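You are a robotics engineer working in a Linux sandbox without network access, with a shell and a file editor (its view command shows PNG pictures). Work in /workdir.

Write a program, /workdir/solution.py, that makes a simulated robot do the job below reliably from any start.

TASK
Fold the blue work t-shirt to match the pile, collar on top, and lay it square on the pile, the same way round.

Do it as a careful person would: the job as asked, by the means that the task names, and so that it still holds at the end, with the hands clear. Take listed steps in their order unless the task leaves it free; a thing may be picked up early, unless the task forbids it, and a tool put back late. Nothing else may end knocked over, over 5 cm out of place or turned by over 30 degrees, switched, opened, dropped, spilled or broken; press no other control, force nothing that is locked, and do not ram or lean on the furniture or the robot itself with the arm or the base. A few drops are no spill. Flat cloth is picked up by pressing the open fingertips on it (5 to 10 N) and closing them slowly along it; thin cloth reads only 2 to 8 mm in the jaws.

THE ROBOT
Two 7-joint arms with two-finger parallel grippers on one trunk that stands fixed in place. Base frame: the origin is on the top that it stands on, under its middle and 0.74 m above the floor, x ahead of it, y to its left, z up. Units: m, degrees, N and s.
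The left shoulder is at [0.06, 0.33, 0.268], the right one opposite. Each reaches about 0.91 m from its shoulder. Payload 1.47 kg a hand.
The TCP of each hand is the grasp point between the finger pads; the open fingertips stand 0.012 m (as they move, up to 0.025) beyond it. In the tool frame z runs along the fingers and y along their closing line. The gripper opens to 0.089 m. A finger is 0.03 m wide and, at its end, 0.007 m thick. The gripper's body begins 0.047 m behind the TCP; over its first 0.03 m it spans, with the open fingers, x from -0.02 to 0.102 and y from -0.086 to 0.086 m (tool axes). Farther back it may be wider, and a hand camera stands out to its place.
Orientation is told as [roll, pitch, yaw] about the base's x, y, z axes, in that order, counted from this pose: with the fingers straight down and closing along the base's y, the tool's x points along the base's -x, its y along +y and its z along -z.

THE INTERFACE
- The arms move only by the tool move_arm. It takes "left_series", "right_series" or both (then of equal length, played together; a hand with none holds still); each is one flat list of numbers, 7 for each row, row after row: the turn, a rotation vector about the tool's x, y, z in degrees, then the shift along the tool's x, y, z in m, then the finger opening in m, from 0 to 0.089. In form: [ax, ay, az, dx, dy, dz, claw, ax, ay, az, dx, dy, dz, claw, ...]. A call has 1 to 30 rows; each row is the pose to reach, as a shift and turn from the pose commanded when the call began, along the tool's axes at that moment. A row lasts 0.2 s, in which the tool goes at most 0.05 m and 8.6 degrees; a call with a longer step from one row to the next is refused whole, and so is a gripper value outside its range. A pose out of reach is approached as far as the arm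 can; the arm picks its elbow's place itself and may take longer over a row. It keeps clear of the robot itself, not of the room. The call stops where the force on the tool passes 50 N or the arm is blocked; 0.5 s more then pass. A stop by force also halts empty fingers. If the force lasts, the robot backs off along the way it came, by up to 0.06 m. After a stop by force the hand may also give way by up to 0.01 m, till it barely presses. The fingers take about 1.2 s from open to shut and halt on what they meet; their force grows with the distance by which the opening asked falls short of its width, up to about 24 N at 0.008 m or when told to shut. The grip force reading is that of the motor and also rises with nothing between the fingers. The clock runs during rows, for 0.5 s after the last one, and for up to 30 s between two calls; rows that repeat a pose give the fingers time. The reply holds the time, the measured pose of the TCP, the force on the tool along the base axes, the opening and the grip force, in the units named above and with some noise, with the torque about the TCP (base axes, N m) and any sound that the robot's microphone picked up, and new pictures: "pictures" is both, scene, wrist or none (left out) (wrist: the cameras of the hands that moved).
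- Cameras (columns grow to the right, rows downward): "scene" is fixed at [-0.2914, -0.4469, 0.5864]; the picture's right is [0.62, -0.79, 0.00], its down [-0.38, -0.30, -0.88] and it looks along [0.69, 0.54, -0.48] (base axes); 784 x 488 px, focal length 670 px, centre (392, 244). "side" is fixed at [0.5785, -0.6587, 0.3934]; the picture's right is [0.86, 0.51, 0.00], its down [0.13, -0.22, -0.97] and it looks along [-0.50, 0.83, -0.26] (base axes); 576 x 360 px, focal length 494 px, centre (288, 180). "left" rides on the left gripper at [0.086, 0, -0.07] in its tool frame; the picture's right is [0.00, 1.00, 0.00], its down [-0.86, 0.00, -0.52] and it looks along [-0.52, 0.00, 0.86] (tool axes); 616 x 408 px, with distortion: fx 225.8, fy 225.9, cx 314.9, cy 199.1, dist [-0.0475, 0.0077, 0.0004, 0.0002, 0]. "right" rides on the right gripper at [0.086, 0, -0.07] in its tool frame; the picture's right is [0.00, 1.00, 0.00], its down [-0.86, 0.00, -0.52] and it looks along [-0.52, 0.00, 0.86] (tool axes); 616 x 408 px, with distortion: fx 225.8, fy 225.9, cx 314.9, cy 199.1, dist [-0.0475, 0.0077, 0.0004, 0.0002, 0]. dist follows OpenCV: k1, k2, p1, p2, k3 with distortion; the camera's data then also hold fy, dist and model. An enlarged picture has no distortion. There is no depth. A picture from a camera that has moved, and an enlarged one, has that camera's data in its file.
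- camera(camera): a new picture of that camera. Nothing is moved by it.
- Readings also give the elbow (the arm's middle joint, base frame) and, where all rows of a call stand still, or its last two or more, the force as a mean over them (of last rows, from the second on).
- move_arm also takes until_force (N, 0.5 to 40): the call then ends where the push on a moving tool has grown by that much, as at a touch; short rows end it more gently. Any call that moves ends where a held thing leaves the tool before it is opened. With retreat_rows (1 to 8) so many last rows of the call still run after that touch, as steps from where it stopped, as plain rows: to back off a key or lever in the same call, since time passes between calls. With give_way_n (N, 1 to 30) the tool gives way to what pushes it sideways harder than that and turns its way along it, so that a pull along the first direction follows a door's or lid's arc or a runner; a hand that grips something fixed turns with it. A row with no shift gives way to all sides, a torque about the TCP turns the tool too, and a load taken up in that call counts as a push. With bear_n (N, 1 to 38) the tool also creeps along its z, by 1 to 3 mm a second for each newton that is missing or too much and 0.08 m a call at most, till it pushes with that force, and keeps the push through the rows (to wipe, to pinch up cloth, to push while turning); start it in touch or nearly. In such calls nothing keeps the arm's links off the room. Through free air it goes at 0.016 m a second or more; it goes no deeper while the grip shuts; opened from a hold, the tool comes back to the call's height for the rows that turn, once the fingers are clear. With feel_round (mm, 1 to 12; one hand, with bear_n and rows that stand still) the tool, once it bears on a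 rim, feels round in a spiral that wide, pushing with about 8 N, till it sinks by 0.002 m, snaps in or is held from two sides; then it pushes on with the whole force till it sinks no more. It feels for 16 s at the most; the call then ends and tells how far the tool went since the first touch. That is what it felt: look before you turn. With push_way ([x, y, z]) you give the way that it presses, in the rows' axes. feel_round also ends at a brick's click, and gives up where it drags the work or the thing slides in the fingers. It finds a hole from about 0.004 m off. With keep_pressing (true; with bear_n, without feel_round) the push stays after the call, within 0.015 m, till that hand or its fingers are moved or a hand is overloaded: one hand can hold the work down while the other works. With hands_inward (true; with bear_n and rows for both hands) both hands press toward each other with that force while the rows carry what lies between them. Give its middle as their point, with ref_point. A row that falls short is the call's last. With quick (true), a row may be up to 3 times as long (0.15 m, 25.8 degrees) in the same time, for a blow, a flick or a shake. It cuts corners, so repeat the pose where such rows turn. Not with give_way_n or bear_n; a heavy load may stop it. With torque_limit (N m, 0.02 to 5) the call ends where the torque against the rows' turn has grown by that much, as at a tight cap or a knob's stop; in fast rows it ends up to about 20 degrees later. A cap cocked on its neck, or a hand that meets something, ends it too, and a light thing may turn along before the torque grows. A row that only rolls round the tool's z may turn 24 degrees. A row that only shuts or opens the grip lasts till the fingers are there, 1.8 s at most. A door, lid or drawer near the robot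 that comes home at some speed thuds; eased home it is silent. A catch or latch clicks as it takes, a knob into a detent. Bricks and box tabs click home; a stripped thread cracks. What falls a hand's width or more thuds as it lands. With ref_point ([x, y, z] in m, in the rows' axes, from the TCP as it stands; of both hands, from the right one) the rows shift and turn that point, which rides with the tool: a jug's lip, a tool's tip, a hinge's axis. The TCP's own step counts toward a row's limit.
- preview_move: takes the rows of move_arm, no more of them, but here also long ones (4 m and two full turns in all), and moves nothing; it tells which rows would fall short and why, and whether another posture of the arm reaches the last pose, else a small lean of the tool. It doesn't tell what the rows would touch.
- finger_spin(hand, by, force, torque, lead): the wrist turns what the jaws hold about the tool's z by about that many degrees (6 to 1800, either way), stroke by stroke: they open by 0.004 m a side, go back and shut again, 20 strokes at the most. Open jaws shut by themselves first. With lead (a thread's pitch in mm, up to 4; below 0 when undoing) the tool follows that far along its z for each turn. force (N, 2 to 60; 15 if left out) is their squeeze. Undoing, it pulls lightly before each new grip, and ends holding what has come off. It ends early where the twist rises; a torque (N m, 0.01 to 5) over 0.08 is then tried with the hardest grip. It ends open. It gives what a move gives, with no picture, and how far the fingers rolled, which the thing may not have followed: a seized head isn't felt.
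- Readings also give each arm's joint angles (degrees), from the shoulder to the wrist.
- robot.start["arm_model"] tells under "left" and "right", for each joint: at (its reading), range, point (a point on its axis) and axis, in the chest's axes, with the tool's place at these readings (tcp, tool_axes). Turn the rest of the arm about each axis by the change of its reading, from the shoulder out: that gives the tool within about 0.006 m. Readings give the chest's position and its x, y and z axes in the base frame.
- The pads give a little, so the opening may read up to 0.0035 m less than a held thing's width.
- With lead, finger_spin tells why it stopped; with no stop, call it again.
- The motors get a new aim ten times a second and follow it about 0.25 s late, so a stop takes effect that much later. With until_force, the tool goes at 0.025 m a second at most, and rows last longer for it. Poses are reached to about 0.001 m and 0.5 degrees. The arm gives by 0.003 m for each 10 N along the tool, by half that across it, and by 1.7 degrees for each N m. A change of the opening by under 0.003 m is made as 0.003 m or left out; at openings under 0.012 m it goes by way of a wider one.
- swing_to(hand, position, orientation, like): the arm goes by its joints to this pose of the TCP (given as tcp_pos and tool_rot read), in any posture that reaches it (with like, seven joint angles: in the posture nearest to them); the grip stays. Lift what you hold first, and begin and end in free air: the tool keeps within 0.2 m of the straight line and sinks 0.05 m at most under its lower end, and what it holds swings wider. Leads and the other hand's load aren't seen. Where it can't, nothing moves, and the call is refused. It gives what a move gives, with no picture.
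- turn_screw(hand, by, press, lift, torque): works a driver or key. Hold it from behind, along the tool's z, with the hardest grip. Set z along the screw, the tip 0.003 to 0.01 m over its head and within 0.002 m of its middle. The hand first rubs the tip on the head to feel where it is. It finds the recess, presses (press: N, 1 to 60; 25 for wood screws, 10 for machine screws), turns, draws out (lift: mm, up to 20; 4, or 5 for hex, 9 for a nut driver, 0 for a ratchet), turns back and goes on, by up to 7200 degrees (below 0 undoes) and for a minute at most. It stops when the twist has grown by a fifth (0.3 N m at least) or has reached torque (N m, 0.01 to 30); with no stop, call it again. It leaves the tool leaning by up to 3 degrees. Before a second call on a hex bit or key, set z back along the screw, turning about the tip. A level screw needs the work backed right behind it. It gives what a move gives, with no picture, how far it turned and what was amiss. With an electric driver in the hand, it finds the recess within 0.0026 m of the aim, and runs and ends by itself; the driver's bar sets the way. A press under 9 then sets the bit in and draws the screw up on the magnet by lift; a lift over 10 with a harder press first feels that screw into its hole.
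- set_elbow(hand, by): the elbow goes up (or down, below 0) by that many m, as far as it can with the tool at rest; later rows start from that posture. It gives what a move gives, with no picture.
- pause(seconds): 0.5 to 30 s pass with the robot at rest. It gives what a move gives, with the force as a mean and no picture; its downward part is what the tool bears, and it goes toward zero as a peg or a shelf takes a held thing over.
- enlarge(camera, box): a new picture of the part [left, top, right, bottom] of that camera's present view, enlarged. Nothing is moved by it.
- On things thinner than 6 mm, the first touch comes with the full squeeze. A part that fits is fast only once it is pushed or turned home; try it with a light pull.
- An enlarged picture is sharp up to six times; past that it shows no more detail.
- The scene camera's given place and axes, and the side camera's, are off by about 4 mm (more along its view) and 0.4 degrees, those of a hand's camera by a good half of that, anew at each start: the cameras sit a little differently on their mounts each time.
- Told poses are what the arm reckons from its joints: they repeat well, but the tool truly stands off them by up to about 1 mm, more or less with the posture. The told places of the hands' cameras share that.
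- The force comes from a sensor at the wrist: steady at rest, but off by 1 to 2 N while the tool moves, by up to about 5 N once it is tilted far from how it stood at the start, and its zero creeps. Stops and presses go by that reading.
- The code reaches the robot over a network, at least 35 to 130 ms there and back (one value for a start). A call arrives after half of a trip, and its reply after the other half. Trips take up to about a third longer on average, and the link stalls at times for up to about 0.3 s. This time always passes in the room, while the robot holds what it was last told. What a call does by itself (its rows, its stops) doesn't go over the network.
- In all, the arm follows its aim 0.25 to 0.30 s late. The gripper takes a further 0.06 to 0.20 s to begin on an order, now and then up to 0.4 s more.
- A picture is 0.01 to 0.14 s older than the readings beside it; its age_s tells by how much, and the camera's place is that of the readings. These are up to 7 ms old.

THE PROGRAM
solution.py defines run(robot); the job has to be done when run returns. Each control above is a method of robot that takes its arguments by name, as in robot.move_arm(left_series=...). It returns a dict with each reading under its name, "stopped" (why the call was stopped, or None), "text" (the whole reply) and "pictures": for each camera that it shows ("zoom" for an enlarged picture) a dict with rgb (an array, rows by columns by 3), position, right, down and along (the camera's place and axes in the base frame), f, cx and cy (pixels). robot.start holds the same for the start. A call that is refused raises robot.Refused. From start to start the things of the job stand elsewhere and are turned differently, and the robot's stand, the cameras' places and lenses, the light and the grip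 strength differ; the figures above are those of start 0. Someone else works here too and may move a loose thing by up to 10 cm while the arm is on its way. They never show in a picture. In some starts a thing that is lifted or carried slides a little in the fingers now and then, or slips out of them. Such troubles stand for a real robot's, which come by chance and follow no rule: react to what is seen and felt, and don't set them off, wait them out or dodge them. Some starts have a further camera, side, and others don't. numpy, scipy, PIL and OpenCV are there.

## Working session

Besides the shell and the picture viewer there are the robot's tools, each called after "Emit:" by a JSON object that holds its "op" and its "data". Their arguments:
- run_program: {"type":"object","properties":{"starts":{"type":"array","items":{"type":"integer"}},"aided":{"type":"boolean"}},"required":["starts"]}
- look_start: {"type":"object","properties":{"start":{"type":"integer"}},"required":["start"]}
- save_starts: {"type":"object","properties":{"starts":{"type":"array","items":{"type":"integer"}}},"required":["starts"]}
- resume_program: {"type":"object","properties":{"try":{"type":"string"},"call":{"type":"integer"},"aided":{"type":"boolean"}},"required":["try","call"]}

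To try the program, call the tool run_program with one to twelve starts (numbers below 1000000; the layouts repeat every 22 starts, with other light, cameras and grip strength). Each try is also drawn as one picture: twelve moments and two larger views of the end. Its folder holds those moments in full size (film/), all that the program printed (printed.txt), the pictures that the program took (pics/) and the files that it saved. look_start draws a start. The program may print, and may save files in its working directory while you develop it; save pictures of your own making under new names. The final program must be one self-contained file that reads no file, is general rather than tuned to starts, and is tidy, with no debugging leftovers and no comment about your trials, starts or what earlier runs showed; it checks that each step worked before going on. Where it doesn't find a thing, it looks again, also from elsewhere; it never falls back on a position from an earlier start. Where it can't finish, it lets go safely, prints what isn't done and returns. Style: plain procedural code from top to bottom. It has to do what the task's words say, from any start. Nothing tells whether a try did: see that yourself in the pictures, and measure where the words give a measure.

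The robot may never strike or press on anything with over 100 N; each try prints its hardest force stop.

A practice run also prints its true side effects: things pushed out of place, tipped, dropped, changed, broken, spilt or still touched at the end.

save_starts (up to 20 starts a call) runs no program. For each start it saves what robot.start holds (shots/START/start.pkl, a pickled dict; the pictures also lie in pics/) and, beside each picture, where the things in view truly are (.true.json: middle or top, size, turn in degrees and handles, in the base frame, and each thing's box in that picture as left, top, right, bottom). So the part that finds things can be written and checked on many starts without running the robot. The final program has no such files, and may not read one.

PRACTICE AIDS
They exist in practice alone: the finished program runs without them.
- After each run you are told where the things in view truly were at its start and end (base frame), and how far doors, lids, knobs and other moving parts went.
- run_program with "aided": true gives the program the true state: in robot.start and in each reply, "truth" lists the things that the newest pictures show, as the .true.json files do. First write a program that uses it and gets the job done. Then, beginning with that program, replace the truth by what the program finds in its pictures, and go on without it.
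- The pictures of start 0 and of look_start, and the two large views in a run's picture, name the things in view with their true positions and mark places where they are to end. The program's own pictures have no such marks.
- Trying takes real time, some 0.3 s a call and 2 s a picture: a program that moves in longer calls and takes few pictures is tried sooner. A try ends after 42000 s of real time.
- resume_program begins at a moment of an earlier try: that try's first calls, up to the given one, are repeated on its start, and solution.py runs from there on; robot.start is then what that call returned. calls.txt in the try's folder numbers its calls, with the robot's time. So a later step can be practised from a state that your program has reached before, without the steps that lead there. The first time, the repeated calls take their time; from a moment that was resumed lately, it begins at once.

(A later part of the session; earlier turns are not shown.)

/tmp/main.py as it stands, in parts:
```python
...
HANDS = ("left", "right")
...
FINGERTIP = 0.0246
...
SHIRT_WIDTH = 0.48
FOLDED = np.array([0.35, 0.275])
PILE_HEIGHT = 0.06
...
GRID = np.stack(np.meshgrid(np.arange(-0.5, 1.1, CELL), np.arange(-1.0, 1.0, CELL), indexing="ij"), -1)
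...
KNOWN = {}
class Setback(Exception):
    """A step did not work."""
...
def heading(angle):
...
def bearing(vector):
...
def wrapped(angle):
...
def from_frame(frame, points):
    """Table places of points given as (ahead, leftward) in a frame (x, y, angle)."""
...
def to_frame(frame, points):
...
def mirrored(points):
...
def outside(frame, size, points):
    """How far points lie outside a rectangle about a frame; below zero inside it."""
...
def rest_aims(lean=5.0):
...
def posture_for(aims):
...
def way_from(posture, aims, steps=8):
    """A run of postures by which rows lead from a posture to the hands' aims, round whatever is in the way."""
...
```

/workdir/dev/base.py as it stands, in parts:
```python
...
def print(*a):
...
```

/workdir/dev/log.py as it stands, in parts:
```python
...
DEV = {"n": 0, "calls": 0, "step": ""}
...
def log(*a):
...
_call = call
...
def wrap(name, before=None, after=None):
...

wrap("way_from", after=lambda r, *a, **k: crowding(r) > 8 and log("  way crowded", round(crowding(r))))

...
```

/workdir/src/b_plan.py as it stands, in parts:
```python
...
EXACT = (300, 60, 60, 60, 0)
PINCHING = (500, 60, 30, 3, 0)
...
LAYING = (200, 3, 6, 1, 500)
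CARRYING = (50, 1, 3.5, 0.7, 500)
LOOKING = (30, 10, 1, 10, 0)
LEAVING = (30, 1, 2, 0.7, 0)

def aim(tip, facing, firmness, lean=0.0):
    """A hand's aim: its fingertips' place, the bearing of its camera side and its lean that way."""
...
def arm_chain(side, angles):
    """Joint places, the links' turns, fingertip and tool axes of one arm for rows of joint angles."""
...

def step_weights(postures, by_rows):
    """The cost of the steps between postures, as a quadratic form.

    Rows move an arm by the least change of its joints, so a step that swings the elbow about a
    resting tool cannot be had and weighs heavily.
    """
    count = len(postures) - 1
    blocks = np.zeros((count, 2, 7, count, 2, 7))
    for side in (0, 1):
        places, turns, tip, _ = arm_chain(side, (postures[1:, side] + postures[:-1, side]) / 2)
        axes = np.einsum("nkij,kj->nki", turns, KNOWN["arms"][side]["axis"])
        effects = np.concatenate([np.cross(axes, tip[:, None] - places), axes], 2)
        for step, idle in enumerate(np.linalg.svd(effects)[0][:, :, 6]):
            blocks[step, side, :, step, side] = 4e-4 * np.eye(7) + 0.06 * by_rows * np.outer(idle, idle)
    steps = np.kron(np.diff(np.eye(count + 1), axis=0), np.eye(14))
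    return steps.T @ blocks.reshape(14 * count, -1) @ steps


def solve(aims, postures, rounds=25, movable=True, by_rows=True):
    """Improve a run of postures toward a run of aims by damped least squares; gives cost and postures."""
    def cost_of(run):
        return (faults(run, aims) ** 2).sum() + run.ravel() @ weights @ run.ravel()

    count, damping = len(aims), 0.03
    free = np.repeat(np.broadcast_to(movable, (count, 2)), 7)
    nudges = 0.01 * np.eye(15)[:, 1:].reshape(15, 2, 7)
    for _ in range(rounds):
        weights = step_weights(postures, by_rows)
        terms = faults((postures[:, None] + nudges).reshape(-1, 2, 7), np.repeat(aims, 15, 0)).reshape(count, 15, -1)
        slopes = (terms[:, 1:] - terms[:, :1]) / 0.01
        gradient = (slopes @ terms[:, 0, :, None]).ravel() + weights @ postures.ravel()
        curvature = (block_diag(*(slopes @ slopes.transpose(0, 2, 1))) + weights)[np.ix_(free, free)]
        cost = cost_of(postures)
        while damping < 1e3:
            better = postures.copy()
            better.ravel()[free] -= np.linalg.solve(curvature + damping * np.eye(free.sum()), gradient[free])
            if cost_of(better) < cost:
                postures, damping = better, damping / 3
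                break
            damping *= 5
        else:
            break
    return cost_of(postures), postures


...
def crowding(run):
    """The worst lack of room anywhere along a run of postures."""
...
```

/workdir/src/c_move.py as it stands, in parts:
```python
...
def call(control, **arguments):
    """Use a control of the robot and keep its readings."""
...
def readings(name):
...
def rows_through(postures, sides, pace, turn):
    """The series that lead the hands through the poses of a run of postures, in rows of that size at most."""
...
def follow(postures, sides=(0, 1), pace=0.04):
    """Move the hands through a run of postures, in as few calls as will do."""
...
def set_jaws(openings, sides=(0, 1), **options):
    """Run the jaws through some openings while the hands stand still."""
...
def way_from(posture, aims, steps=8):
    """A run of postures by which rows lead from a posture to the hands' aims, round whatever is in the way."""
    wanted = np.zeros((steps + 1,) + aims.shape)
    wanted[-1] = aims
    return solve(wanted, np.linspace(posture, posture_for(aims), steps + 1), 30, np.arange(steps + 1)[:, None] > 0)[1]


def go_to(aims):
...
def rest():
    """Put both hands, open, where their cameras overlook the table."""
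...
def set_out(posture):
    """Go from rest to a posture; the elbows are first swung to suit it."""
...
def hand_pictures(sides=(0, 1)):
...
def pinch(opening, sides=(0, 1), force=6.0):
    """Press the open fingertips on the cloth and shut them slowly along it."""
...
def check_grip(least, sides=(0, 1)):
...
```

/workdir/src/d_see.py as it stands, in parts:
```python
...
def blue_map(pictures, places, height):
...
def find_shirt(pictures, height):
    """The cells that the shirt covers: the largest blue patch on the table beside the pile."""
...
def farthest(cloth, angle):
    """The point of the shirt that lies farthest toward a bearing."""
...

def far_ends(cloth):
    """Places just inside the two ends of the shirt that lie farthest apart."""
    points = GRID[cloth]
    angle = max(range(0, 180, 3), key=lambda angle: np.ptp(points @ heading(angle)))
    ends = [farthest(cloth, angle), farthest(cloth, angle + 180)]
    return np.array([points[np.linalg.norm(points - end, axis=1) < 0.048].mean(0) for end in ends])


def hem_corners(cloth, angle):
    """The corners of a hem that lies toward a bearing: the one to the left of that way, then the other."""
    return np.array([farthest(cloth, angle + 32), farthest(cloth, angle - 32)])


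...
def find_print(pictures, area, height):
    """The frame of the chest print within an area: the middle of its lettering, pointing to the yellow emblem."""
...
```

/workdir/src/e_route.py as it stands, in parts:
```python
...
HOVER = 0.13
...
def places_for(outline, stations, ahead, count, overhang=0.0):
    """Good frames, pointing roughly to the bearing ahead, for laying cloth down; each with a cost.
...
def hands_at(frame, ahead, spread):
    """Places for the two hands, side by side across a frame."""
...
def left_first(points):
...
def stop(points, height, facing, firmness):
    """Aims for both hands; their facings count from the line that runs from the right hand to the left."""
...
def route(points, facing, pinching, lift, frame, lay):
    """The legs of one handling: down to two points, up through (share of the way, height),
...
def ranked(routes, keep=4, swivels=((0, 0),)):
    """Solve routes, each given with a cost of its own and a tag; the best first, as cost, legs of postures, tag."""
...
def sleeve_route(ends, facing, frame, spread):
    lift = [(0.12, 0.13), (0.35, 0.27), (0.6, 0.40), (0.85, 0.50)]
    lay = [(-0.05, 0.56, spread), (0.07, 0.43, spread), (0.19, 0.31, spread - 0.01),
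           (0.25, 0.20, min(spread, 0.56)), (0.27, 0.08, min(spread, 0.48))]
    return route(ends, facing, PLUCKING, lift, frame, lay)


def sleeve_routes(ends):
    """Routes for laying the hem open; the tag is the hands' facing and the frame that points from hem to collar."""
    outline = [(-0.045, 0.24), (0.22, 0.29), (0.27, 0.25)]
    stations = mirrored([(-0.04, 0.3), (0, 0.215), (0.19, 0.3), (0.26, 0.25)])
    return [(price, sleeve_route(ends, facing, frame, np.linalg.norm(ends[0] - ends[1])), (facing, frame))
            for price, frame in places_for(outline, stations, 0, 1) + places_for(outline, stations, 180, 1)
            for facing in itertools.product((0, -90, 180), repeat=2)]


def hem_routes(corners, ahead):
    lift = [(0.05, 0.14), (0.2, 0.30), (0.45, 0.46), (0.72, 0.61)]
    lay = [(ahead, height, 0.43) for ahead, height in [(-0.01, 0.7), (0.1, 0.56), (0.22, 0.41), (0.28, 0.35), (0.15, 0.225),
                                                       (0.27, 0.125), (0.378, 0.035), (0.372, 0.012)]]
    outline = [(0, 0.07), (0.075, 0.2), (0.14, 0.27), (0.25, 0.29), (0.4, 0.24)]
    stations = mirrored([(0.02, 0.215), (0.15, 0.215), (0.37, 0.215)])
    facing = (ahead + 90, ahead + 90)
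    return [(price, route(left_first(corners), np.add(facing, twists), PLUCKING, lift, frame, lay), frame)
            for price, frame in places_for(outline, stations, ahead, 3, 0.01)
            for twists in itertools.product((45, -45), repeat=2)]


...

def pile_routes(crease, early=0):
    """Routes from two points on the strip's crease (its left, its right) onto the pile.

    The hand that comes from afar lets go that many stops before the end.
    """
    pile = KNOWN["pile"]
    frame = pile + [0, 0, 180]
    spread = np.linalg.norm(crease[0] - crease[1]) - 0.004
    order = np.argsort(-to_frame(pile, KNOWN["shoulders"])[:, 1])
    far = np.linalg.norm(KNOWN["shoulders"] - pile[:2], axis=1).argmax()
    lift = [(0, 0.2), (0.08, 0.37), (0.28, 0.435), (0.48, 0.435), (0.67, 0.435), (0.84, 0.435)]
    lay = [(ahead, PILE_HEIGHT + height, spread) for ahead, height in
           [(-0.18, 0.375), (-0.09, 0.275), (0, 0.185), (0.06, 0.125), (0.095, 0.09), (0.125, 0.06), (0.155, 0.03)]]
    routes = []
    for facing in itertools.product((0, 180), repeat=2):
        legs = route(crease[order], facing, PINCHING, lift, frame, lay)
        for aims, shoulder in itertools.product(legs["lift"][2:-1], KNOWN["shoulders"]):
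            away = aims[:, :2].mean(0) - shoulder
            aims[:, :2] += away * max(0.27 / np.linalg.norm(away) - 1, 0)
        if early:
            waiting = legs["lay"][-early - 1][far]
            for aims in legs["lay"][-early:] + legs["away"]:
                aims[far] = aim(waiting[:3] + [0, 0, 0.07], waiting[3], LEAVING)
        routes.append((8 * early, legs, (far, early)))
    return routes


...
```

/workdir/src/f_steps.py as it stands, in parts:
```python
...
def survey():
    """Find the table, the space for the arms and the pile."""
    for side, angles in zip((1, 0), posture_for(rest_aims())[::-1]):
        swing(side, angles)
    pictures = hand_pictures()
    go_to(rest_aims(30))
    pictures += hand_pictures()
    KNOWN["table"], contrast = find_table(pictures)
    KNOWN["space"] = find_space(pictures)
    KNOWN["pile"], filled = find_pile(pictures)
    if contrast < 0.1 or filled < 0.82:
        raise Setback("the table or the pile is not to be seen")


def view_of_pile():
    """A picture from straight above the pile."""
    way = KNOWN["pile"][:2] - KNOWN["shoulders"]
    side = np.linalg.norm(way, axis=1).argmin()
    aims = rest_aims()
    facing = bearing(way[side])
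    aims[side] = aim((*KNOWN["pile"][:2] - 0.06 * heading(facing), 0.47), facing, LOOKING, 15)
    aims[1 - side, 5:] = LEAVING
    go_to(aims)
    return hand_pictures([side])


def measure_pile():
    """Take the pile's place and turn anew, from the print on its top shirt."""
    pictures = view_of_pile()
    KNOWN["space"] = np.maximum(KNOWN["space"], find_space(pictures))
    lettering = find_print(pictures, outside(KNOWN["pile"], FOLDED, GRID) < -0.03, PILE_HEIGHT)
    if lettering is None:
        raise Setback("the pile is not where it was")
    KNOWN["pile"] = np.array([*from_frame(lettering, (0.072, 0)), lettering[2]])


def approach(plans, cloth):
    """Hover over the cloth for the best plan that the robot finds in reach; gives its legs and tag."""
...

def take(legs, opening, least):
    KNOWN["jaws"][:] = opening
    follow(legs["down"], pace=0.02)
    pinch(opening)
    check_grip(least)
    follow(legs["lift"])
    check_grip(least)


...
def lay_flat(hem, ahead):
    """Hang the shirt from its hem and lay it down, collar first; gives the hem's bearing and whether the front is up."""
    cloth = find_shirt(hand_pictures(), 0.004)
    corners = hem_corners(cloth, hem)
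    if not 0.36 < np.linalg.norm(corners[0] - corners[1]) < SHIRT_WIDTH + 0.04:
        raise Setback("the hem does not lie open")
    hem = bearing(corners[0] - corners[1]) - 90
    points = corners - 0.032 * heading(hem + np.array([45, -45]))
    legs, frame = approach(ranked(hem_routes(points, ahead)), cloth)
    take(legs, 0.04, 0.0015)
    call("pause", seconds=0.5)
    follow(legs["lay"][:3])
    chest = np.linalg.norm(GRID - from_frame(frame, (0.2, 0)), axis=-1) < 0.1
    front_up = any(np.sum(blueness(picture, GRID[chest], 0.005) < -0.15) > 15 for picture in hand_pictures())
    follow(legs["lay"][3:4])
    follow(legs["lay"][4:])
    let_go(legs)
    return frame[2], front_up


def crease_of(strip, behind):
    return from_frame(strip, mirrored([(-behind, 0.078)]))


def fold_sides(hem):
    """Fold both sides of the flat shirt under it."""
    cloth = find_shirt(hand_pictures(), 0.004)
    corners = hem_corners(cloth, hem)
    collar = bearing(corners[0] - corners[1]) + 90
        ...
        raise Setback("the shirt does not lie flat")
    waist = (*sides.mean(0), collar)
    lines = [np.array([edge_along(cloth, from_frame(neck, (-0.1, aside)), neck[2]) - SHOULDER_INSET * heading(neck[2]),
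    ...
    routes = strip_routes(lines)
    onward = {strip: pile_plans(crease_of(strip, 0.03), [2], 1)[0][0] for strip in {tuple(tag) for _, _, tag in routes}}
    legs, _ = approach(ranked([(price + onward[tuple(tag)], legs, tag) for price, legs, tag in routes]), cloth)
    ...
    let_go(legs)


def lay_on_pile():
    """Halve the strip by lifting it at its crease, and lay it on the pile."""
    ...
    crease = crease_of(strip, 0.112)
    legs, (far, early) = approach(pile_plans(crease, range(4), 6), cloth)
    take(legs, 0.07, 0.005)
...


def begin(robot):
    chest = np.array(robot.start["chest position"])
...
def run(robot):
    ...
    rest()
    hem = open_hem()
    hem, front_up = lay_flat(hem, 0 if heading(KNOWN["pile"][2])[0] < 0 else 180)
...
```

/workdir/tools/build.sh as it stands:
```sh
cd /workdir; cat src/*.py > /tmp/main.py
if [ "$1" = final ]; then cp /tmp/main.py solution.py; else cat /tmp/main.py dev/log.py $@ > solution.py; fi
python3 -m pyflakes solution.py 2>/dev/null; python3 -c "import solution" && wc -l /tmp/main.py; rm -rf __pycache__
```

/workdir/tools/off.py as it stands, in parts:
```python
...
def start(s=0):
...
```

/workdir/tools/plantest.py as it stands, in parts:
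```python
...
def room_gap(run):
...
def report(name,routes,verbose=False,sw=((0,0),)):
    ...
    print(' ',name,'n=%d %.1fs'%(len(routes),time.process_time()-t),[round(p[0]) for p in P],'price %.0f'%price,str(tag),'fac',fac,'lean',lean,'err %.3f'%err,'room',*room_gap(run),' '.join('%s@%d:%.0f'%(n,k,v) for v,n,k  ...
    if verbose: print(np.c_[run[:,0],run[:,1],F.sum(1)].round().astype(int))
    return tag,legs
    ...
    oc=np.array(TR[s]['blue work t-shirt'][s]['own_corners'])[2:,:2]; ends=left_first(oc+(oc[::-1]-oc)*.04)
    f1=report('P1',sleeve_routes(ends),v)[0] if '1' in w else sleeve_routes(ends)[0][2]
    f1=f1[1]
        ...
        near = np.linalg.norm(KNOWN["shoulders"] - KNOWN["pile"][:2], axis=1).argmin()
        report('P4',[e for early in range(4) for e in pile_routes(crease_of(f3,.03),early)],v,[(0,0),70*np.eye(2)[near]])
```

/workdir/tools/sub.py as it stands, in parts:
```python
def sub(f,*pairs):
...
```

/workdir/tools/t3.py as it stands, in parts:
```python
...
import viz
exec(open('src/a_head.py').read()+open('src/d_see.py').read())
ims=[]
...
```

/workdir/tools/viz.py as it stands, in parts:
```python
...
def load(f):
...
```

View /workdir/view/a.jpg

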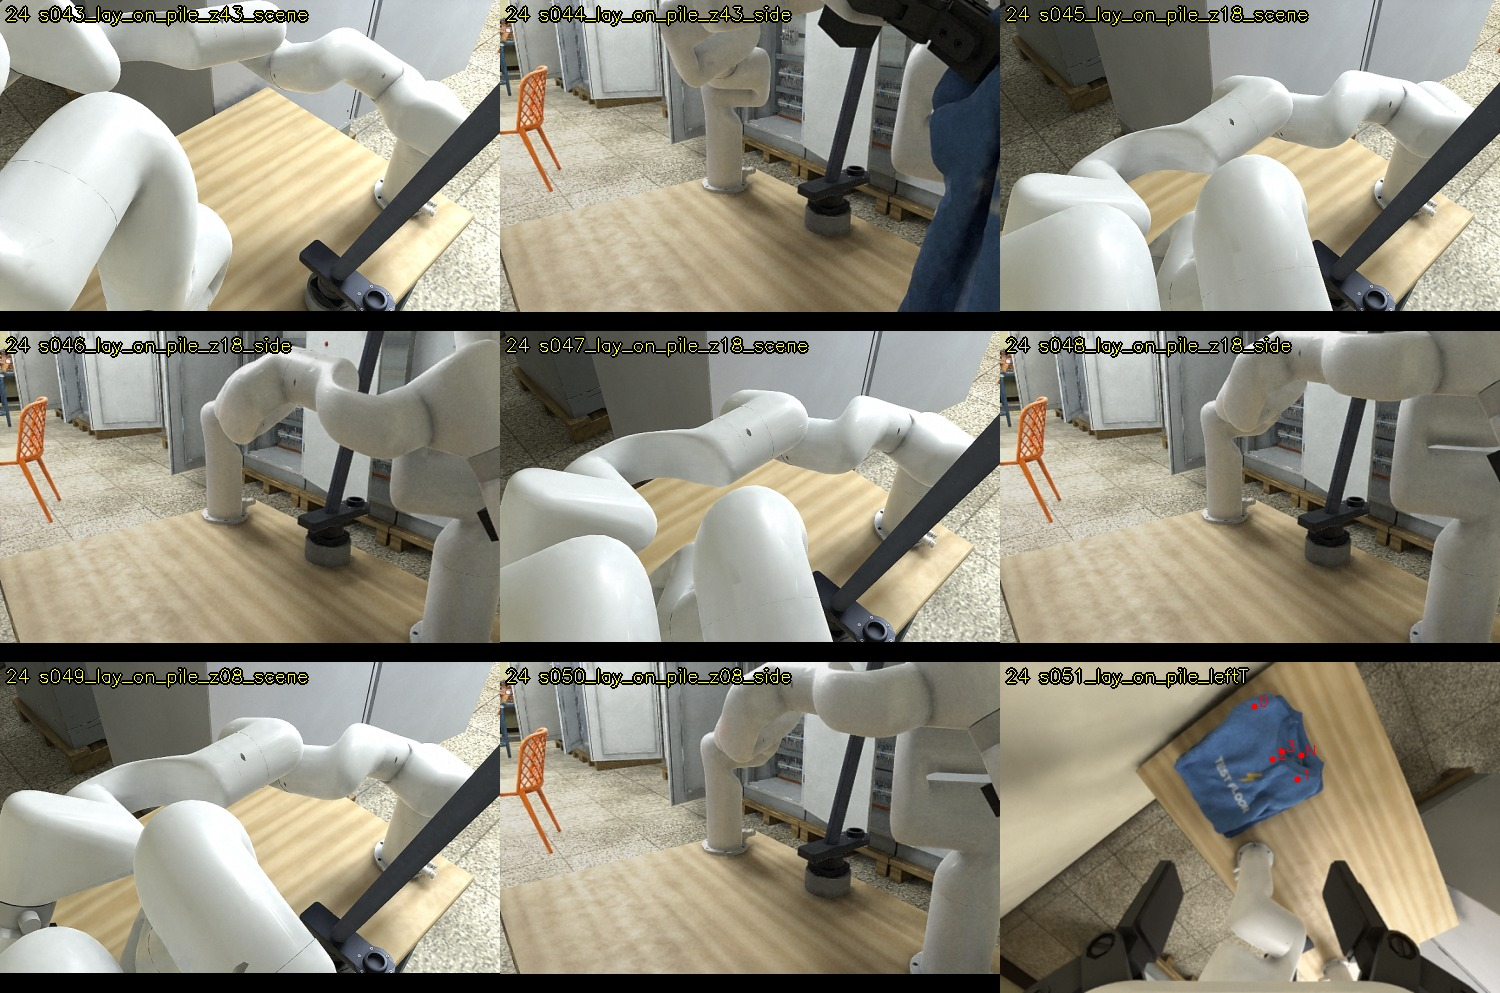

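View /workdir/runs/018_start24/film.png

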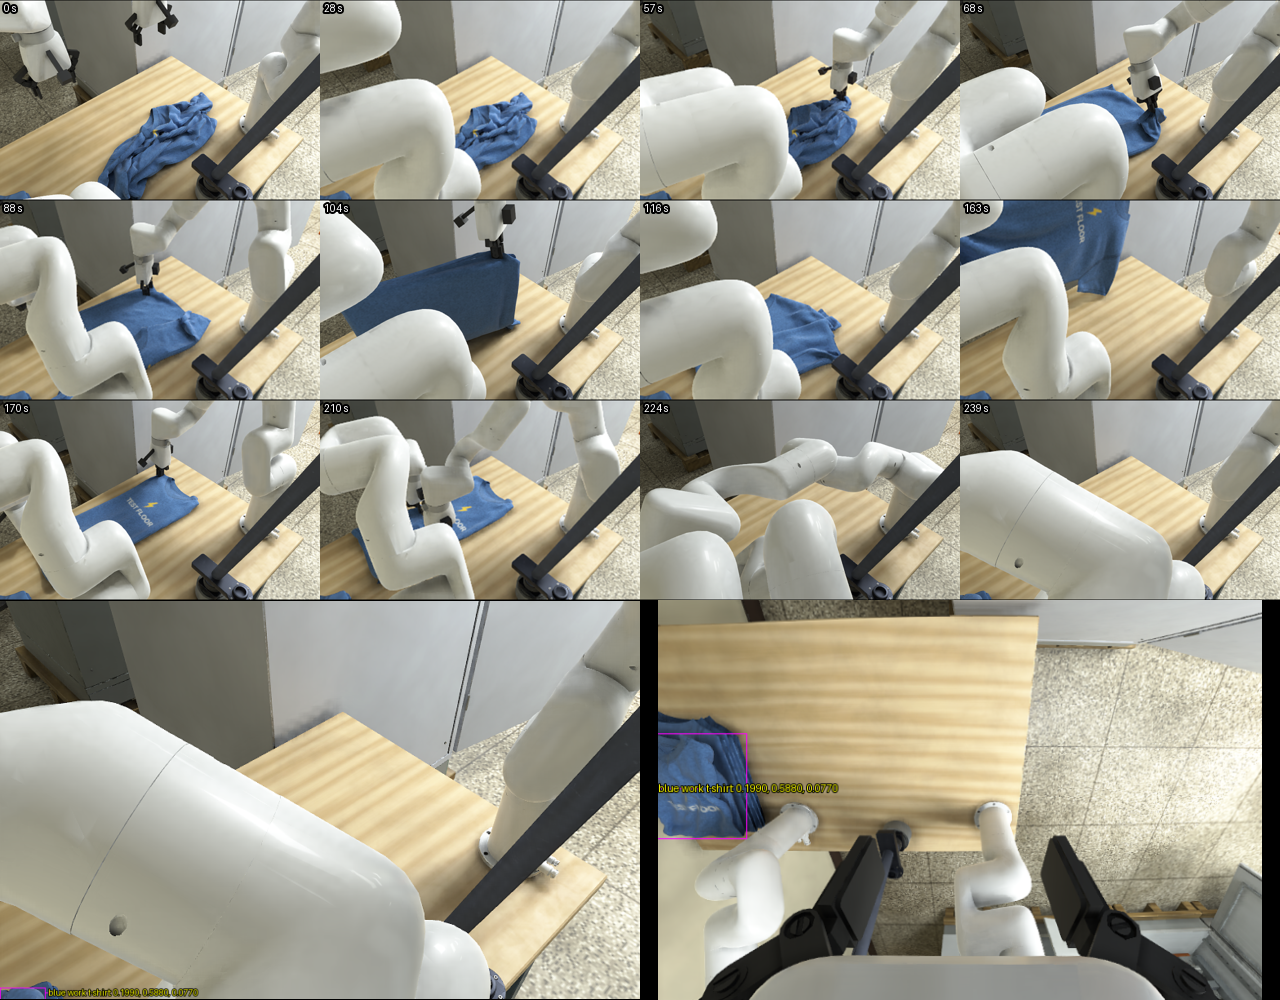

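```bash
cd /workdir && tail -3 runs/018_start30/calls.txt | cut -c1-400; sed -n 8,9p runs/018_start30/calls.txt | cut -c1-300; ls runs/018_start30 | grep -v pkl | tr '\n' ' '; ls runs/018_start30/film; cat > /tmp/t.py <<'E'
exec(open('/workdir/tools/off.py').read())
start(30)
k,sp,a=pickle.load(open('runs/018_start30/known_103.pk','rb')); KNOWN.update(k); KNOWN['space']=np.float64(sp)
way = KNOWN["pile"][:2] - KNOWN["shoulders"]; side=1
aims = rest_aims(); facing = bearing(way[side])
aims[side] = aim((*KNOWN["pile"][:2] - 0.06 * heading(facing), 0.47), facing, LOOKING, 15); aims[1 - side, 5:] = LEAVING
run=way_from(posture_for(rest_aims()),aims)
print(run[:,1].round(), arm_chain(1,run[:,1])[2])
E
python3 /tmp/t.py
```

```text
102 242.6 s move_arm
103 247.6 s move_arm
104 252.7 s move_arm
8 20.4 s move_arm
9 20.5 s camera
calls.txt film film.png known_0.pk known_10.pk known_103.pk known_30.pk known_80.pk log.txt pics printed.txt solution.py 00_0s.png
01_39s.png
02_55s.png
03_69s.png
04_96s.png
05_120s.png
06_139s.png
07_165s.png
08_176s.png
09_209s.png
10_236s.png
11_253s.png
[[ 16. -17.   1.  80.  -1. 112.  16.]
 [ 15. -16.  -6.  83.   4. 114.   6.]
 [ 13. -18. -12.  87.   9. 113.  -3.]
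 [ 12. -23. -14.  92.  12. 110.  -7.]
 [ 11. -28. -12.  97.  11. 106.  -8.]
 [  9. -35.  -9. 101.   9. 104.  -6.]
 [  7. -38.  -4. 105.   6. 101.  -1.]
 [  5. -40.   0. 109.   5. 100.   3.]
 [  3. -48.   5. 113.   3. 100.   8.]] [[ 0.38  -0.24   0.525]
 [ 0.38  -0.268  0.497]
 [ 0.375 -0.292  0.487]
 [ 0.367 -0.303  0.489]
 [ 0.358 -0.297  0.49 ]
 [ 0.341 -0.299  0.497]
 [ 0.332 -0.287  0.486]
 [ 0.324 -0.284  0.468]
 [ 0.295 -0.275  0.472]]
```

View /workdir/runs/018_start30/film.png

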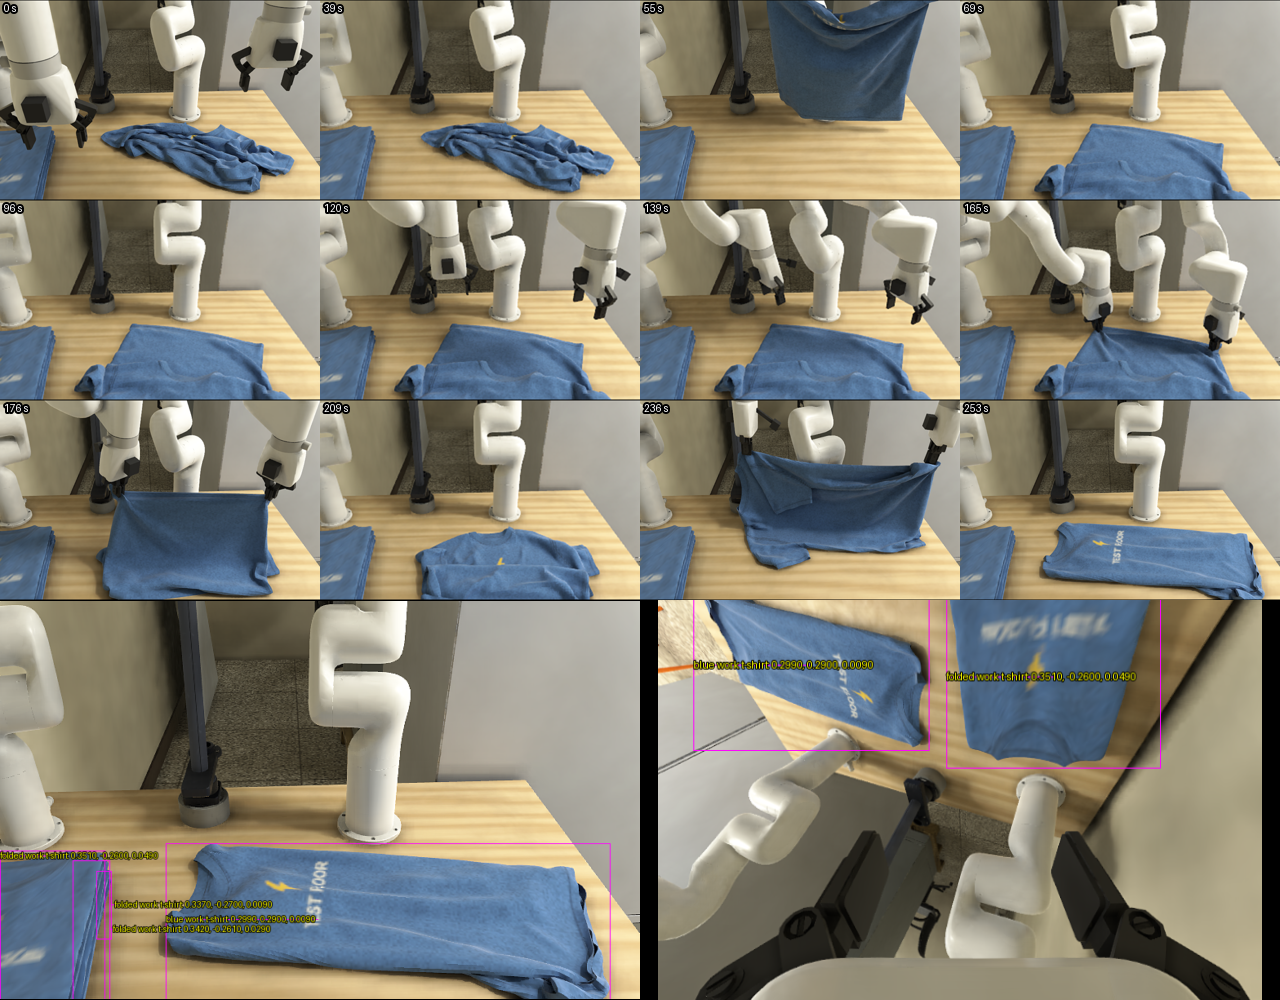

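```bash
cd /workdir
python3 - <<'E'
exec(open('tools/sub.py').read())
sub('b_plan.py','def step_weights(postures, by_rows):','def step_weights(postures, stiffness):','4e-4 * np.eye(7) + 0.06 * by_rows * np.outer(idle, idle)','stiffness * (np.eye(7) + 150 * np.outer(idle, idle))',
'movable=True, by_rows=True):','movable=True, stiffness=4e-4):','step_weights(postures, by_rows)','step_weights(postures, stiffness)','LOOKING = (30, 10, 1, 10, 0)\n','')
sub('c_move.py','''    return solve(wanted, np.linspace(posture, posture_for(aims), steps + 1), 30, np.arange(steps + 1)[:, None] > 0)[1]''',
'''    straight = np.linspace(posture, posture_for(aims), steps + 1)
    return solve(wanted, straight, 30, np.arange(steps + 1)[:, None] > 0, 2e-3)[1]''','steps=8','steps=12')
sub('e_route.py','''    lay = [(-0.05, 0.56, spread), (0.07, 0.43, spread), (0.19, 0.31, spread - 0.01),
           (0.25, 0.20, min(spread, 0.56)), (0.27, 0.08, min(spread, 0.48))]''','''    lay = [(-0.05, 0.56, spread), (0.07, 0.43, spread), (0.18, 0.32, spread - 0.01),
           (0.225, 0.21, min(spread, 0.56)), (0.23, 0.08, min(spread, 0.48))]''',
('def sleeve_routes(ends):','def hem_routes'),'''def sleeve_routes(ends, ahead):
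    """Routes for laying the hem open; the tag is the hands' facing and the frame that points from hem to collar."""
    outline = [(-0.045, 0.24), (0.18, 0.29), (0.24, 0.25), (0.32, 0.1)]
    stations = mirrored([(-0.04, 0.3), (0, 0.215), (0.18, 0.3), (0.23, 0.25)])
    return [(price, sleeve_route(ends, facing, frame, np.linalg.norm(ends[0] - ends[1])), (facing, frame))
            for price, frame in places_for(outline, stations, ahead, 2)
            for facing in itertools.product((0, -90, 180), repeat=2)]


''',('def pile_routes(crease, early=0):',None),'''def pile_routes(crease, short):
    """Routes from two points on the strip's crease (its left, its right) onto the pile, ending that much short."""
    pile = KNOWN["pile"]
    frame = pile + [0, 0, 180]
    spread = np.linalg.norm(crease[0] - crease[1]) - 0.004
    order = np.argsort(-to_frame(pile, KNOWN["shoulders"])[:, 1])
    lift = [(0, 0.2), (0.08, 0.37), (0.28, 0.425), (0.48, 0.425), (0.67, 0.425), (0.84, 0.425)]
    lay = [(ahead - short, PILE_HEIGHT + height, spread) for ahead, height in
           [(-0.215, 0.36), (-0.21, 0.305), (-0.12, 0.27), (-0.03, 0.21), (0.04, 0.15), (0.1, 0.09), (0.14, 0.045), (0.156, 0.025)]]
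    routes = []
    for facing in itertools.product((0, 180), repeat=2):
        legs = route(crease[order], facing, PINCHING, lift, frame, lay)
        for aims, shoulder in itertools.product(legs["lift"][2:-1], KNOWN["shoulders"]):
            away = aims[:, :2].mean(0) - shoulder
            aims[:, :2] += away * max(0.27 / np.linalg.norm(away) - 1, 0)
        routes.append((300 * short, legs, short))
    return routes


def pile_side():
    """The arm that stands nearer to the pile."""
    return np.linalg.norm(KNOWN["shoulders"] - KNOWN["pile"][:2], axis=1).argmin()


def pile_plans(crease, shorts, keep):
    return ranked([each for short in shorts for each in pile_routes(crease, short)], keep, [(0, 0), 70 * np.eye(2)[pile_side()]])


def pull_routes(start, end, closing):
    """Routes for one hand that pinches the shirt on the pile, with its jaws along a bearing, and pulls it."""
    def at(point, height, firmness):
        aims = rest_aims()
        aims[pile_side()] = aim((*point, PILE_HEIGHT + height), facing, firmness)
        return aims

    routes = []
    for facing in (closing + 90, closing - 90):
        routes.append((0, {"hover": [at(start, HOVER, LEAVING)], "down": [at(start, 0.07, PINCHING), at(start, 0.018, PINCHING)],
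                           "lift": [at(start, 0.02, PINCHING)], "lay": [at(end, 0.02, PINCHING)],
                           "away": [at(end, HOVER, LEAVING)]}, facing))
    return routes


''')
sub('d_see.py',('def far_ends','def hem_corners'),'''def far_ends(cloth, bearings):
    """Places just inside the two ends of the shirt, along that one of some bearings in which it is longest."""
    points = GRID[cloth]
    angle = max(bearings, key=lambda angle: np.ptp(points @ heading(angle)))
    ends = [farthest(cloth, angle), farthest(cloth, angle + 180)]
    return np.array([points[np.linalg.norm(points - end, axis=1) < 0.048].mean(0) for end in ends])


''')
sub('f_steps.py',('def view_of_pile','def measure_pile'),'''def view_of_pile():
    """A picture from straight above the pile."""
    side, aims = pile_side(), rest_aims()
    facing = bearing(KNOWN["pile"][:2] - KNOWN["shoulders"][side])
    aims[side] = aim((*KNOWN["pile"][:2] - 0.05 * heading(facing), 0.48), facing, EXACT, 12)
    go_to(aims)
    return hand_pictures([side])


''',('def take(','def crease_of'),'''def take(legs, opening, least, sides=(0, 1)):
    KNOWN["jaws"][list(sides)] = opening
    follow(legs["down"], sides, 0.02)
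    pinch(opening, sides)
    check_grip(least, sides)
    follow(legs["lift"], sides)
    check_grip(least, sides)


def let_go(legs, sides=(0, 1)):
    set_jaws([0.035], sides)
    follow(legs["away"], sides)
    rest()


def open_hem(ahead, bearings=range(0, 180, 3)):
    """Hang the shirt from its two ends, draw it taut and lay it down toward a bearing; gives the bearing of its hem."""
    cloth = find_shirt(hand_pictures(), 0.012)
    ends = left_first(far_ends(cloth, bearings))
    legs, (facing, frame) = approach(ranked(sleeve_routes(ends, ahead)), cloth)
    take(legs, 0.045, 0.0015)
    wide = np.array([stop(hands_at(frame, -0.05, spread), 0.56, facing, LAYING) for spread in (0.6, 0.65)])
    run = solve(wide, np.array([readings("joint angles")] * 2), movable=[[False], [True]])[1]
    call("move_arm", **rows_through(run[1:], (0, 1), 0.01, 8), until_force=4)
    tips = [place + FINGERTIP * axes[:, 2] for place, axes in map(pose_now, (0, 1))]
    aims = sleeve_route(ends, facing, frame, np.linalg.norm(tips[0] - tips[1]) - 0.015)
    run = solve(np.concatenate([aims["lift"][-1:], aims["lay"], aims["away"]]),
                np.concatenate([[readings("joint angles")], legs["lay"], legs["away"]]),
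                movable=np.arange(len(legs["lay"]) + 2)[:, None] > 0)[1]
    follow(run[1:-1])
    let_go({"away": run[-1:]})
    return wrapped(frame[2] + 180)


def lay_flat(hem):
    """Hang the shirt from its hem and lay it down, collar first; gives the hem's bearing."""
    cloth = find_shirt(hand_pictures(), 0.004)
    corners = hem_corners(cloth, hem)
    if not 0.36 < np.linalg.norm(corners[0] - corners[1]) < SHIRT_WIDTH + 0.04:
        raise Setback("the hem does not lie open")
    hem = wrapped(bearing(corners[0] - corners[1]) - 90)
    points = corners - 0.032 * heading(hem + np.array([45, -45]))
    legs, frame = approach(ranked(hem_routes(points, 0 if abs(hem) < 90 else 180)), cloth)
    take(legs, 0.04, 0.0015)
    call("pause", seconds=0.5)
    follow(legs["lay"][:4])
    follow(legs["lay"][4:])
    let_go(legs)
    return frame[2]


''','''    cloth = find_shirt(hand_pictures(), 0.004)
    corners = hem_corners(cloth, hem)
    collar =''','''    pictures = hand_pictures()
    cloth = find_shirt(pictures, 0.004)
    corners = hem_corners(cloth, hem)
    collar =''','''    waist = (''','''    chest = GRID[np.linalg.norm(GRID - from_frame(neck, (-0.19, 0)), axis=-1) < 0.08]
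    if np.sum(blue_map(pictures, chest, 0.005) < 0) < 10:
        raise Setback("the back is on top")
    waist = (''','pile_plans(crease_of(strip, 0.03), [2], 1)','pile_plans(crease_of(strip, 0.03), (0, 0.1), 1)',
("    legs, (far, early) =","def begin"),'''    legs, _ = approach(pile_plans(crease, (0, 0.04, 0.08, 0.11), 6), cloth)
    take(legs, 0.07, 0.005)
    call("pause", seconds=1.5)
    follow(legs["lay"][:2])
    follow(legs["lay"][2:4])
    follow(legs["lay"][4:], pace=0.02)
    let_go(legs)
    return np.array([*to_frame(lettering, from_frame(strip, (0.072, 0))), np.degrees(slope)])


def find_pack(middle):
    """The frame of the folded shirt on the pile, given that frame as seen from its lettering."""
    lettering = find_print(view_of_pile(), outside(KNOWN["pile"], FOLDED, GRID) < -0.02, PILE_HEIGHT + 0.025)
    if lettering is None:
        raise Setback("the front of the folded shirt is not on top of the pile")
    return np.array([*from_frame(lettering, middle[:2]), lettering[2] + middle[2]])


def pull(start, end, closing):
    sides = [pile_side()]
    legs = ranked(pull_routes(start, end, closing))[0][1]
    rest()
    set_out(legs["hover"][0])
    take(legs, 0.06, 0.003, sides)
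    follow(legs["lay"], sides, 0.015)
    let_go(legs, sides)


def square_up(middle):
    pack = find_pack(middle)
    if to_frame(KNOWN["pile"], pack)[0] > 0.015:
        pull(from_frame(pack, (-0.135, 0)), from_frame(KNOWN["pile"], (-0.12, 0)), pack[2])
        find_pack(middle)


''',('    hem = open_hem()',None),'''    hem = open_hem(180 if abs(KNOWN["pile"][2]) > 90 else 0)
    fold_sides(lay_flat(hem))
    square_up(lay_on_pile())
''')
sub('dev/log.py','wrap("way_from"','''def zoom(cam, centre, size, tag):
    p = _call("camera", camera=cam)["pictures"][cam]; DEV["calls"] += 1
    r = np.array(centre) - p["position"]; d = r @ p["along"]
    x, y = r @ p["right"] / d, r @ p["down"] / d; k = p.get("dist", [0, 0]); q = x * x + y * y; s = 1 + q * (k[0] + q * k[1])
    u, v, h = p["cx"] + p["f"] * x * s, p["cy"] + p["f"] * y * s, p["f"] * size / d; H, W = p["rgb"].shape[:2]
    box = [int(max(u - h, 0)), int(max(v - h, 0)), int(min(u + h, W)), int(min(v + h, H))]
    if d > 0 and box[2] - box[0] > 30 and box[3] - box[1] > 30:
        DEV["tag"] = tag + cam + "_"; call("enlarge", camera=cam, box=box); DEV["tag"] = ""

def _packed(r, *a):
    log("  pack off", to_frame(KNOWN["pile"], r), wrapped(r[2] - KNOWN["pile"][2]))
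    for cam in list(HANDS) + DEV["cams"]: zoom(cam, [*KNOWN["pile"][:2], .07], .27, "pack")
wrap("find_pack", after=_packed)
wrap("way_from"''','crowding(r) > 8','crowding(r) > 20')
sub('tools/plantest.py',"    if verbose:","""    W=[way_from(legs[k][0],rest_aims()) for k in ('hover','away')]
    print('       ways',*[(round(crowding(w)),*[x if isinstance(x,str) else float(x) for x in room_gap(w)]) for w in W])
    if verbose:""","f1=report('P1',sleeve_routes(ends),v)[0] if '1' in w else sleeve_routes(ends)[0][2]","R=sleeve_routes(ends,180 if abs(KNOWN['pile'][2])>90 else 0); f1=report('P1',R,v)[0] if '1' in w else R[0][2]",
"for early in range(4)","for early in (0,.04,.08,.11)")
E
bash tools/build.sh
(timeout 570 python3 tools/plantest.py 124 15,0,7,10 > /tmp/a.txt 2>&1 &  timeout 570 python3 tools/plantest.py 124 9,2,3,1 > /tmp/b.txt 2>&1; wait); cat /tmp/a.txt /tmp/b.txt | sed 's/array//g; s/  */ /g; s/\b0\././g' | cut -c1-250
```

```text
925 /tmp/main.py
15 ('b', .558, -.352, 140)
 P1 n=9 4.6s [51, 51, 54, 54] price 30 ((180, -90), ([ .4 , .074, 220. ])) fac [-180. -90.] lean [15, -3] err .000 room .333 .289 body .029 arms .223 
 ways (1, .388, .29, 'body', .012, 'arms', .15) (0, .376, .289, 'body', .065, 'arms', .226)
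 P2 n=4 3.2s [30, 33, 34, 36] price 15 [ .154 -.142 45. ] fac [135. 45.] lean [-12, -2] err .001 room .368 .286 body .032 arms .185 Llean@2:2
 ways (0, .371, .291, 'body', .094, 'arms', .159) (0, .336, .288, 'body', .081, 'arms', .184)
 strips ([.274, -.22, 75.0], 34, 1247835) ([.274, -.22, -105.0], 34, 1243678) ([.232, -.316, -85.0], 27, 1244475) ([.226, -.256, 95.0], 29, 1251155)
 P4 n=16 9.0s [66, 76, 78, 94] price 0 0 fac [-180. .] lean [39, -27] err .001 room .156 .12 body .013 arms -.024 Llean@2:8 Rlean@2:4 cross20@2:4 Llevel@2:3 Ltwist@2:2
 ways (0, .37, .128, 'body', .018, 'arms', .018) (0, .167, .289, 'body', .155, 'arms', .018)
0 ('A', .188, -.59, 87)
 P1 n=9 3.1s [26, 28, 28, 33] price 11 ((180, -90), ([ .424, .11 , 180. ])) fac [-180. -90.] lean [-24, -5] err .000 room .302 .02 body .017 arms .252 Llean@2:2 Llevel@7:2
 ways (0, .311, .023, 'body', .047, 'arms', .262) (0, .307, .02, 'body', .039, 'arms', .287)
 P2 n=12 4.9s [35, 38, 38, 41] price 23 [.088 .002 . ] fac [ 45. 135.] lean [3, 2] err .000 room .291 .02 body .089 arms .195 
 ways (0, .335, .186, 'body', .168, 'arms', .323) (0, .336, .195, 'body', .173, 'arms', .29)
 strips ([.28, .104, 70.0], 9, 776385) ([.346, .092, 90.0], 5, 776014) ([.328, -.1, -85.0], 5, 775918) ([.286, .056, -105.0], 10, 776041)
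 P4 n=16 8.1s [152, 200, 273, 278] price 24 .08 fac [ . -180.] lean [-15, 10] err .003 room .019 .168 body .046 arms -.038 Ltwist@12:11 Llevel@9:4 Rlevel@9:4 Llean@16:4 Ltwist@9:3
 ways (1, .274, .193, 'body', .126, 'arms', .025) (0, .036, .172, 'body', .101, 'arms', .065)
7 ('C', .22, .58, -90)
 P1 n=18 3.9s [14, 14, 15, 18] price 4 ((-90, 180), ([ .244, .116, -30. ])) fac [ -90. -180.] lean [-20, 2] err .000 room .316 .242 body .06 arms .324 Llean@2:2
 ways (0, .363, .132, 'body', .081, 'arms', .35) (0, .345, .14, 'body', .14, 'arms', .321)
 P2 n=12 3.5s [15, 18, 20, 21] price 2 [ .562 .05 160. ] fac [-45. -45.] lean [-4, -7] err .000 room .321 .139 body .025 arms .172 Llean@7:1 Rlean@7:1
 ways (0, .323, .117, 'body', .084, 'arms', .226) (1, .326, .097, 'body', .046, 'arms', .172)
 strips ([.418, .08, 85.0], 2, 1221514) ([.418, .056, -95.0], 2, 1221461) ([.352, .08, 65.0], 3, 1220884) ([.334, -.082, -75.0], 4, 1220525)
 P4 n=16 7.7s [83, 87, 102, 142] price 0 0 fac [-180. .] lean [-8, 33] err .003 room .104 .106 body .029 arms -.028 Rlevel@16:12 Rtwist@16:8 Rlean@2:6 Rtwist@16:6 Rlean@9:5
 ways (0, .305, .082, 'body', .14, 'arms', .017) (0, .112, .123, 'body', .064, 'arms', .018)
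10 ('A', .142, -.569, 91)
 P1 n=9 2.6s [27, 27, 27, 27] price 11 ((180, 0), ([ .424, .11 , 180. ])) fac [-180. .] lean [1, -25] err .000 room .242 .02 body .036 arms .226 Rlean@2:3 Llevel@7:1
 ways (0, .242, .086, 'body', .058, 'arms', .28) (0, .264, .02, 'body', .037, 'arms', .227)
 P2 n=8 3.0s [35, 38, 38, 41] price 23 [.088 .002 . ] fac [ 45. 135.] lean [3, 2] err .000 room .291 .02 body .089 arms .195 
 ways (0, .335, .186, 'body', .168, 'arms', .323) (0, .336, .195, 'body', .173, 'arms', .29)
 strips ([.28, .104, 70.0], 9, 904469) ([.346, -.082, -90.0], 6, 903412) ([.346, .092, 90.0], 5, 903840) ([.28, -.076, -70.0], 11, 903911)
 P4 n=16 7.8s [147, 165, 318, 342] price 12 .04 fac [ . -180.] lean [-16, 11] err .004 room .027 .167 body .042 arms -.041 Ltwist@12:20 Rlevel@9:4 Llevel@9:3 Llean@9:3 Ltwist@9:3
 ways (1, .275, .194, 'body', .128, 'arms', .018) (2, .06, .171, 'body', .094, 'arms', .061)
9 ('B', .641, -.33, 134)
 P1 n=18 5.6s [30, 34, 34, 40] price 16 ((180, -90), ([ .418, .104, 225. ])) fac [-180. -90.] lean [-21, -3] err .000 room .389 .227 body .017 arms .209 Llean@2:3 Llean@1:1
 ways (0, .399, .227, 'body', .052, 'arms', .219) (0, .415, .231, 'body', .08, 'arms', .221)
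 P2 n=4 3.4s [18, 19, 21, 22] price 5 [ .166 -.148 40. ] fac [135. 45.] lean [-12, 3] err .000 room .388 .208 body .025 arms .199 Llean@7:1
 ways (0, .416, .228, 'body', .076, 'arms', .178) (0, .391, .226, 'body', .097, 'arms', .195)
 strips ([.262, -.232, -85.0], 6, 1033150) ([.262, -.202, 95.0], 7, 1032738)
 P4 n=16 8.3s [29, 41, 58, 71] price 0 0 fac [. .] lean [-21, -19] err .000 room .158 .061 body .016 arms -.004 Llean@2:3 Llean@9:2 Rlean@2:2
 ways (1, .44, .061, 'body', .042, 'arms', .018) (1, .172, .226, 'body', .134, 'arms', .032)
2 ('C', .234, .57, -94)
 P1 n=18 3.9s [16, 18, 18, 18] price 5 ((-90, -90), ([ .244, .104, -30. ])) fac [-90. -90.] lean [-20, -6] err .000 room .323 .198 body .055 arms .346 Llean@2:2
 ways (0, .36, .139, 'body', .072, 'arms', .35) (0, .344, .14, 'body', .146, 'arms', .324)
 P2 n=12 3.8s [16, 18, 20, 21] price 2 [ .562 .032 160. ] fac [-45. -45.] lean [-4, -7] err .000 room .321 .133 body .025 arms .189 Llean@7:1 Rlean@7:1
 ways (0, .321, .141, 'body', .09, 'arms', .239) (0, .327, .12, 'body', .051, 'arms', .189)
 strips ([.352, .062, 65.0], 4, 1171052) ([.334, -.082, -75.0], 4, 1170701) ([.418, .062, 85.0], 2, 1171679) ([.418, .038, -95.0], 2, 1171658)
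 P4 n=16 9.4s [58, 68, 128, 139] price 12 .04 fac [-180. -180.] lean [-6, -7] err .002 room .026 .154 body .01 arms .004 Rlean@9:5 Rlevel@16:3 Rtwist@16:3 Rlean@9:2
 ways (0, .348, .074, 'body', .17, 'arms', .017) (0, .099, .104, 'body', .018, 'arms', .018)
3 ('D', .36, -.25, 96)
 P1 n=18 4.2s [8, 8, 8, 9] price 2 ((-90, 0), ([ .46 , .248, 170. ])) fac [-90. .] lean [-3, -3] err .000 room .046 .132 body .081 arms .077 
 ways (0, .017, .132, 'body', .158, 'arms', .138) (0, .017, .146, 'body', .131, 'arms', .077)
 P2 n=12 2.9s [11, 12, 12, 13] price 2 [ .142 .326 -5. ] fac [135. 135.] lean [2, 3] err .000 room .094 .05 body .053 arms .145 
 ways (0, .055, .153, 'body', .173, 'arms', .248) (0, .047, .154, 'body', .167, 'arms', .214)
 strips ([.298, .332, 100.0], 2, 558276) ([.298, .314, -100.0], 1, 558000) ([.298, .314, 80.0], 1, 559156) ([.298, .332, -80.0], 2, 561402)
 P4 n=16 7.5s [102, 130, 176, 288] price 12 .04 fac [. .] lean [-25, -7] err .001 room .047 .12 body .009 arms -.024 Rlevel@10:3 Llean@2:2 Rtwist@9:1
 ways (0, .084, .146, 'body', .067, 'arms', .015) (0, .051, .153, 'body', .169, 'arms', .022)
1 ('B', .596, -.427, 127)
 P1 n=9 2.3s [98, 100, 103, 103] price 9 ((-90, -90), ([ .442, .05 , 220. ])) fac [-90. -90.] lean [13, -3] err .001 room .34 .183 body -.046 arms .14 Llevel@8:4 Llean@1:3 Ltwist@8:3 Llean@1:2
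 ways (358, .437, .183, 'body', -.063, 'arms', .102) (15, .39, .23, 'body', .042, 'arms', .129)
 P2 n=8 2.8s [15, 17, 17, 19] price 3 [ .184 -.184 40. ] fac [135. 45.] lean [-3, 3] err .000 room .362 .18 body .065 arms .168 
 ways (0, .396, .23, 'body', .119, 'arms', .179) (0, .377, .226, 'body', .124, 'arms', .183)
 strips ([.274, -.058, -75.0], 12, 1094544) ([.322, -.028, -55.0], 8, 1090949) ([.346, .014, 125.0], 12, 1093423) ([.352, .032, 145.0], 19, 1087297)
 P4 n=16 7.5s [26, 45, 54, 67] price 0 0 fac [. .] lean [-4, 1] err .000 room .104 .14 body .058 arms -.001 Llean@9:4 Llean@10:2 Rlevel@9:1 Llean@9:1 Ltwist@9:1
 ways (13, .44, .208, 'body', .155, 'arms', .013) (0, .111, .226, 'body', .132, 'arms', .047)
```

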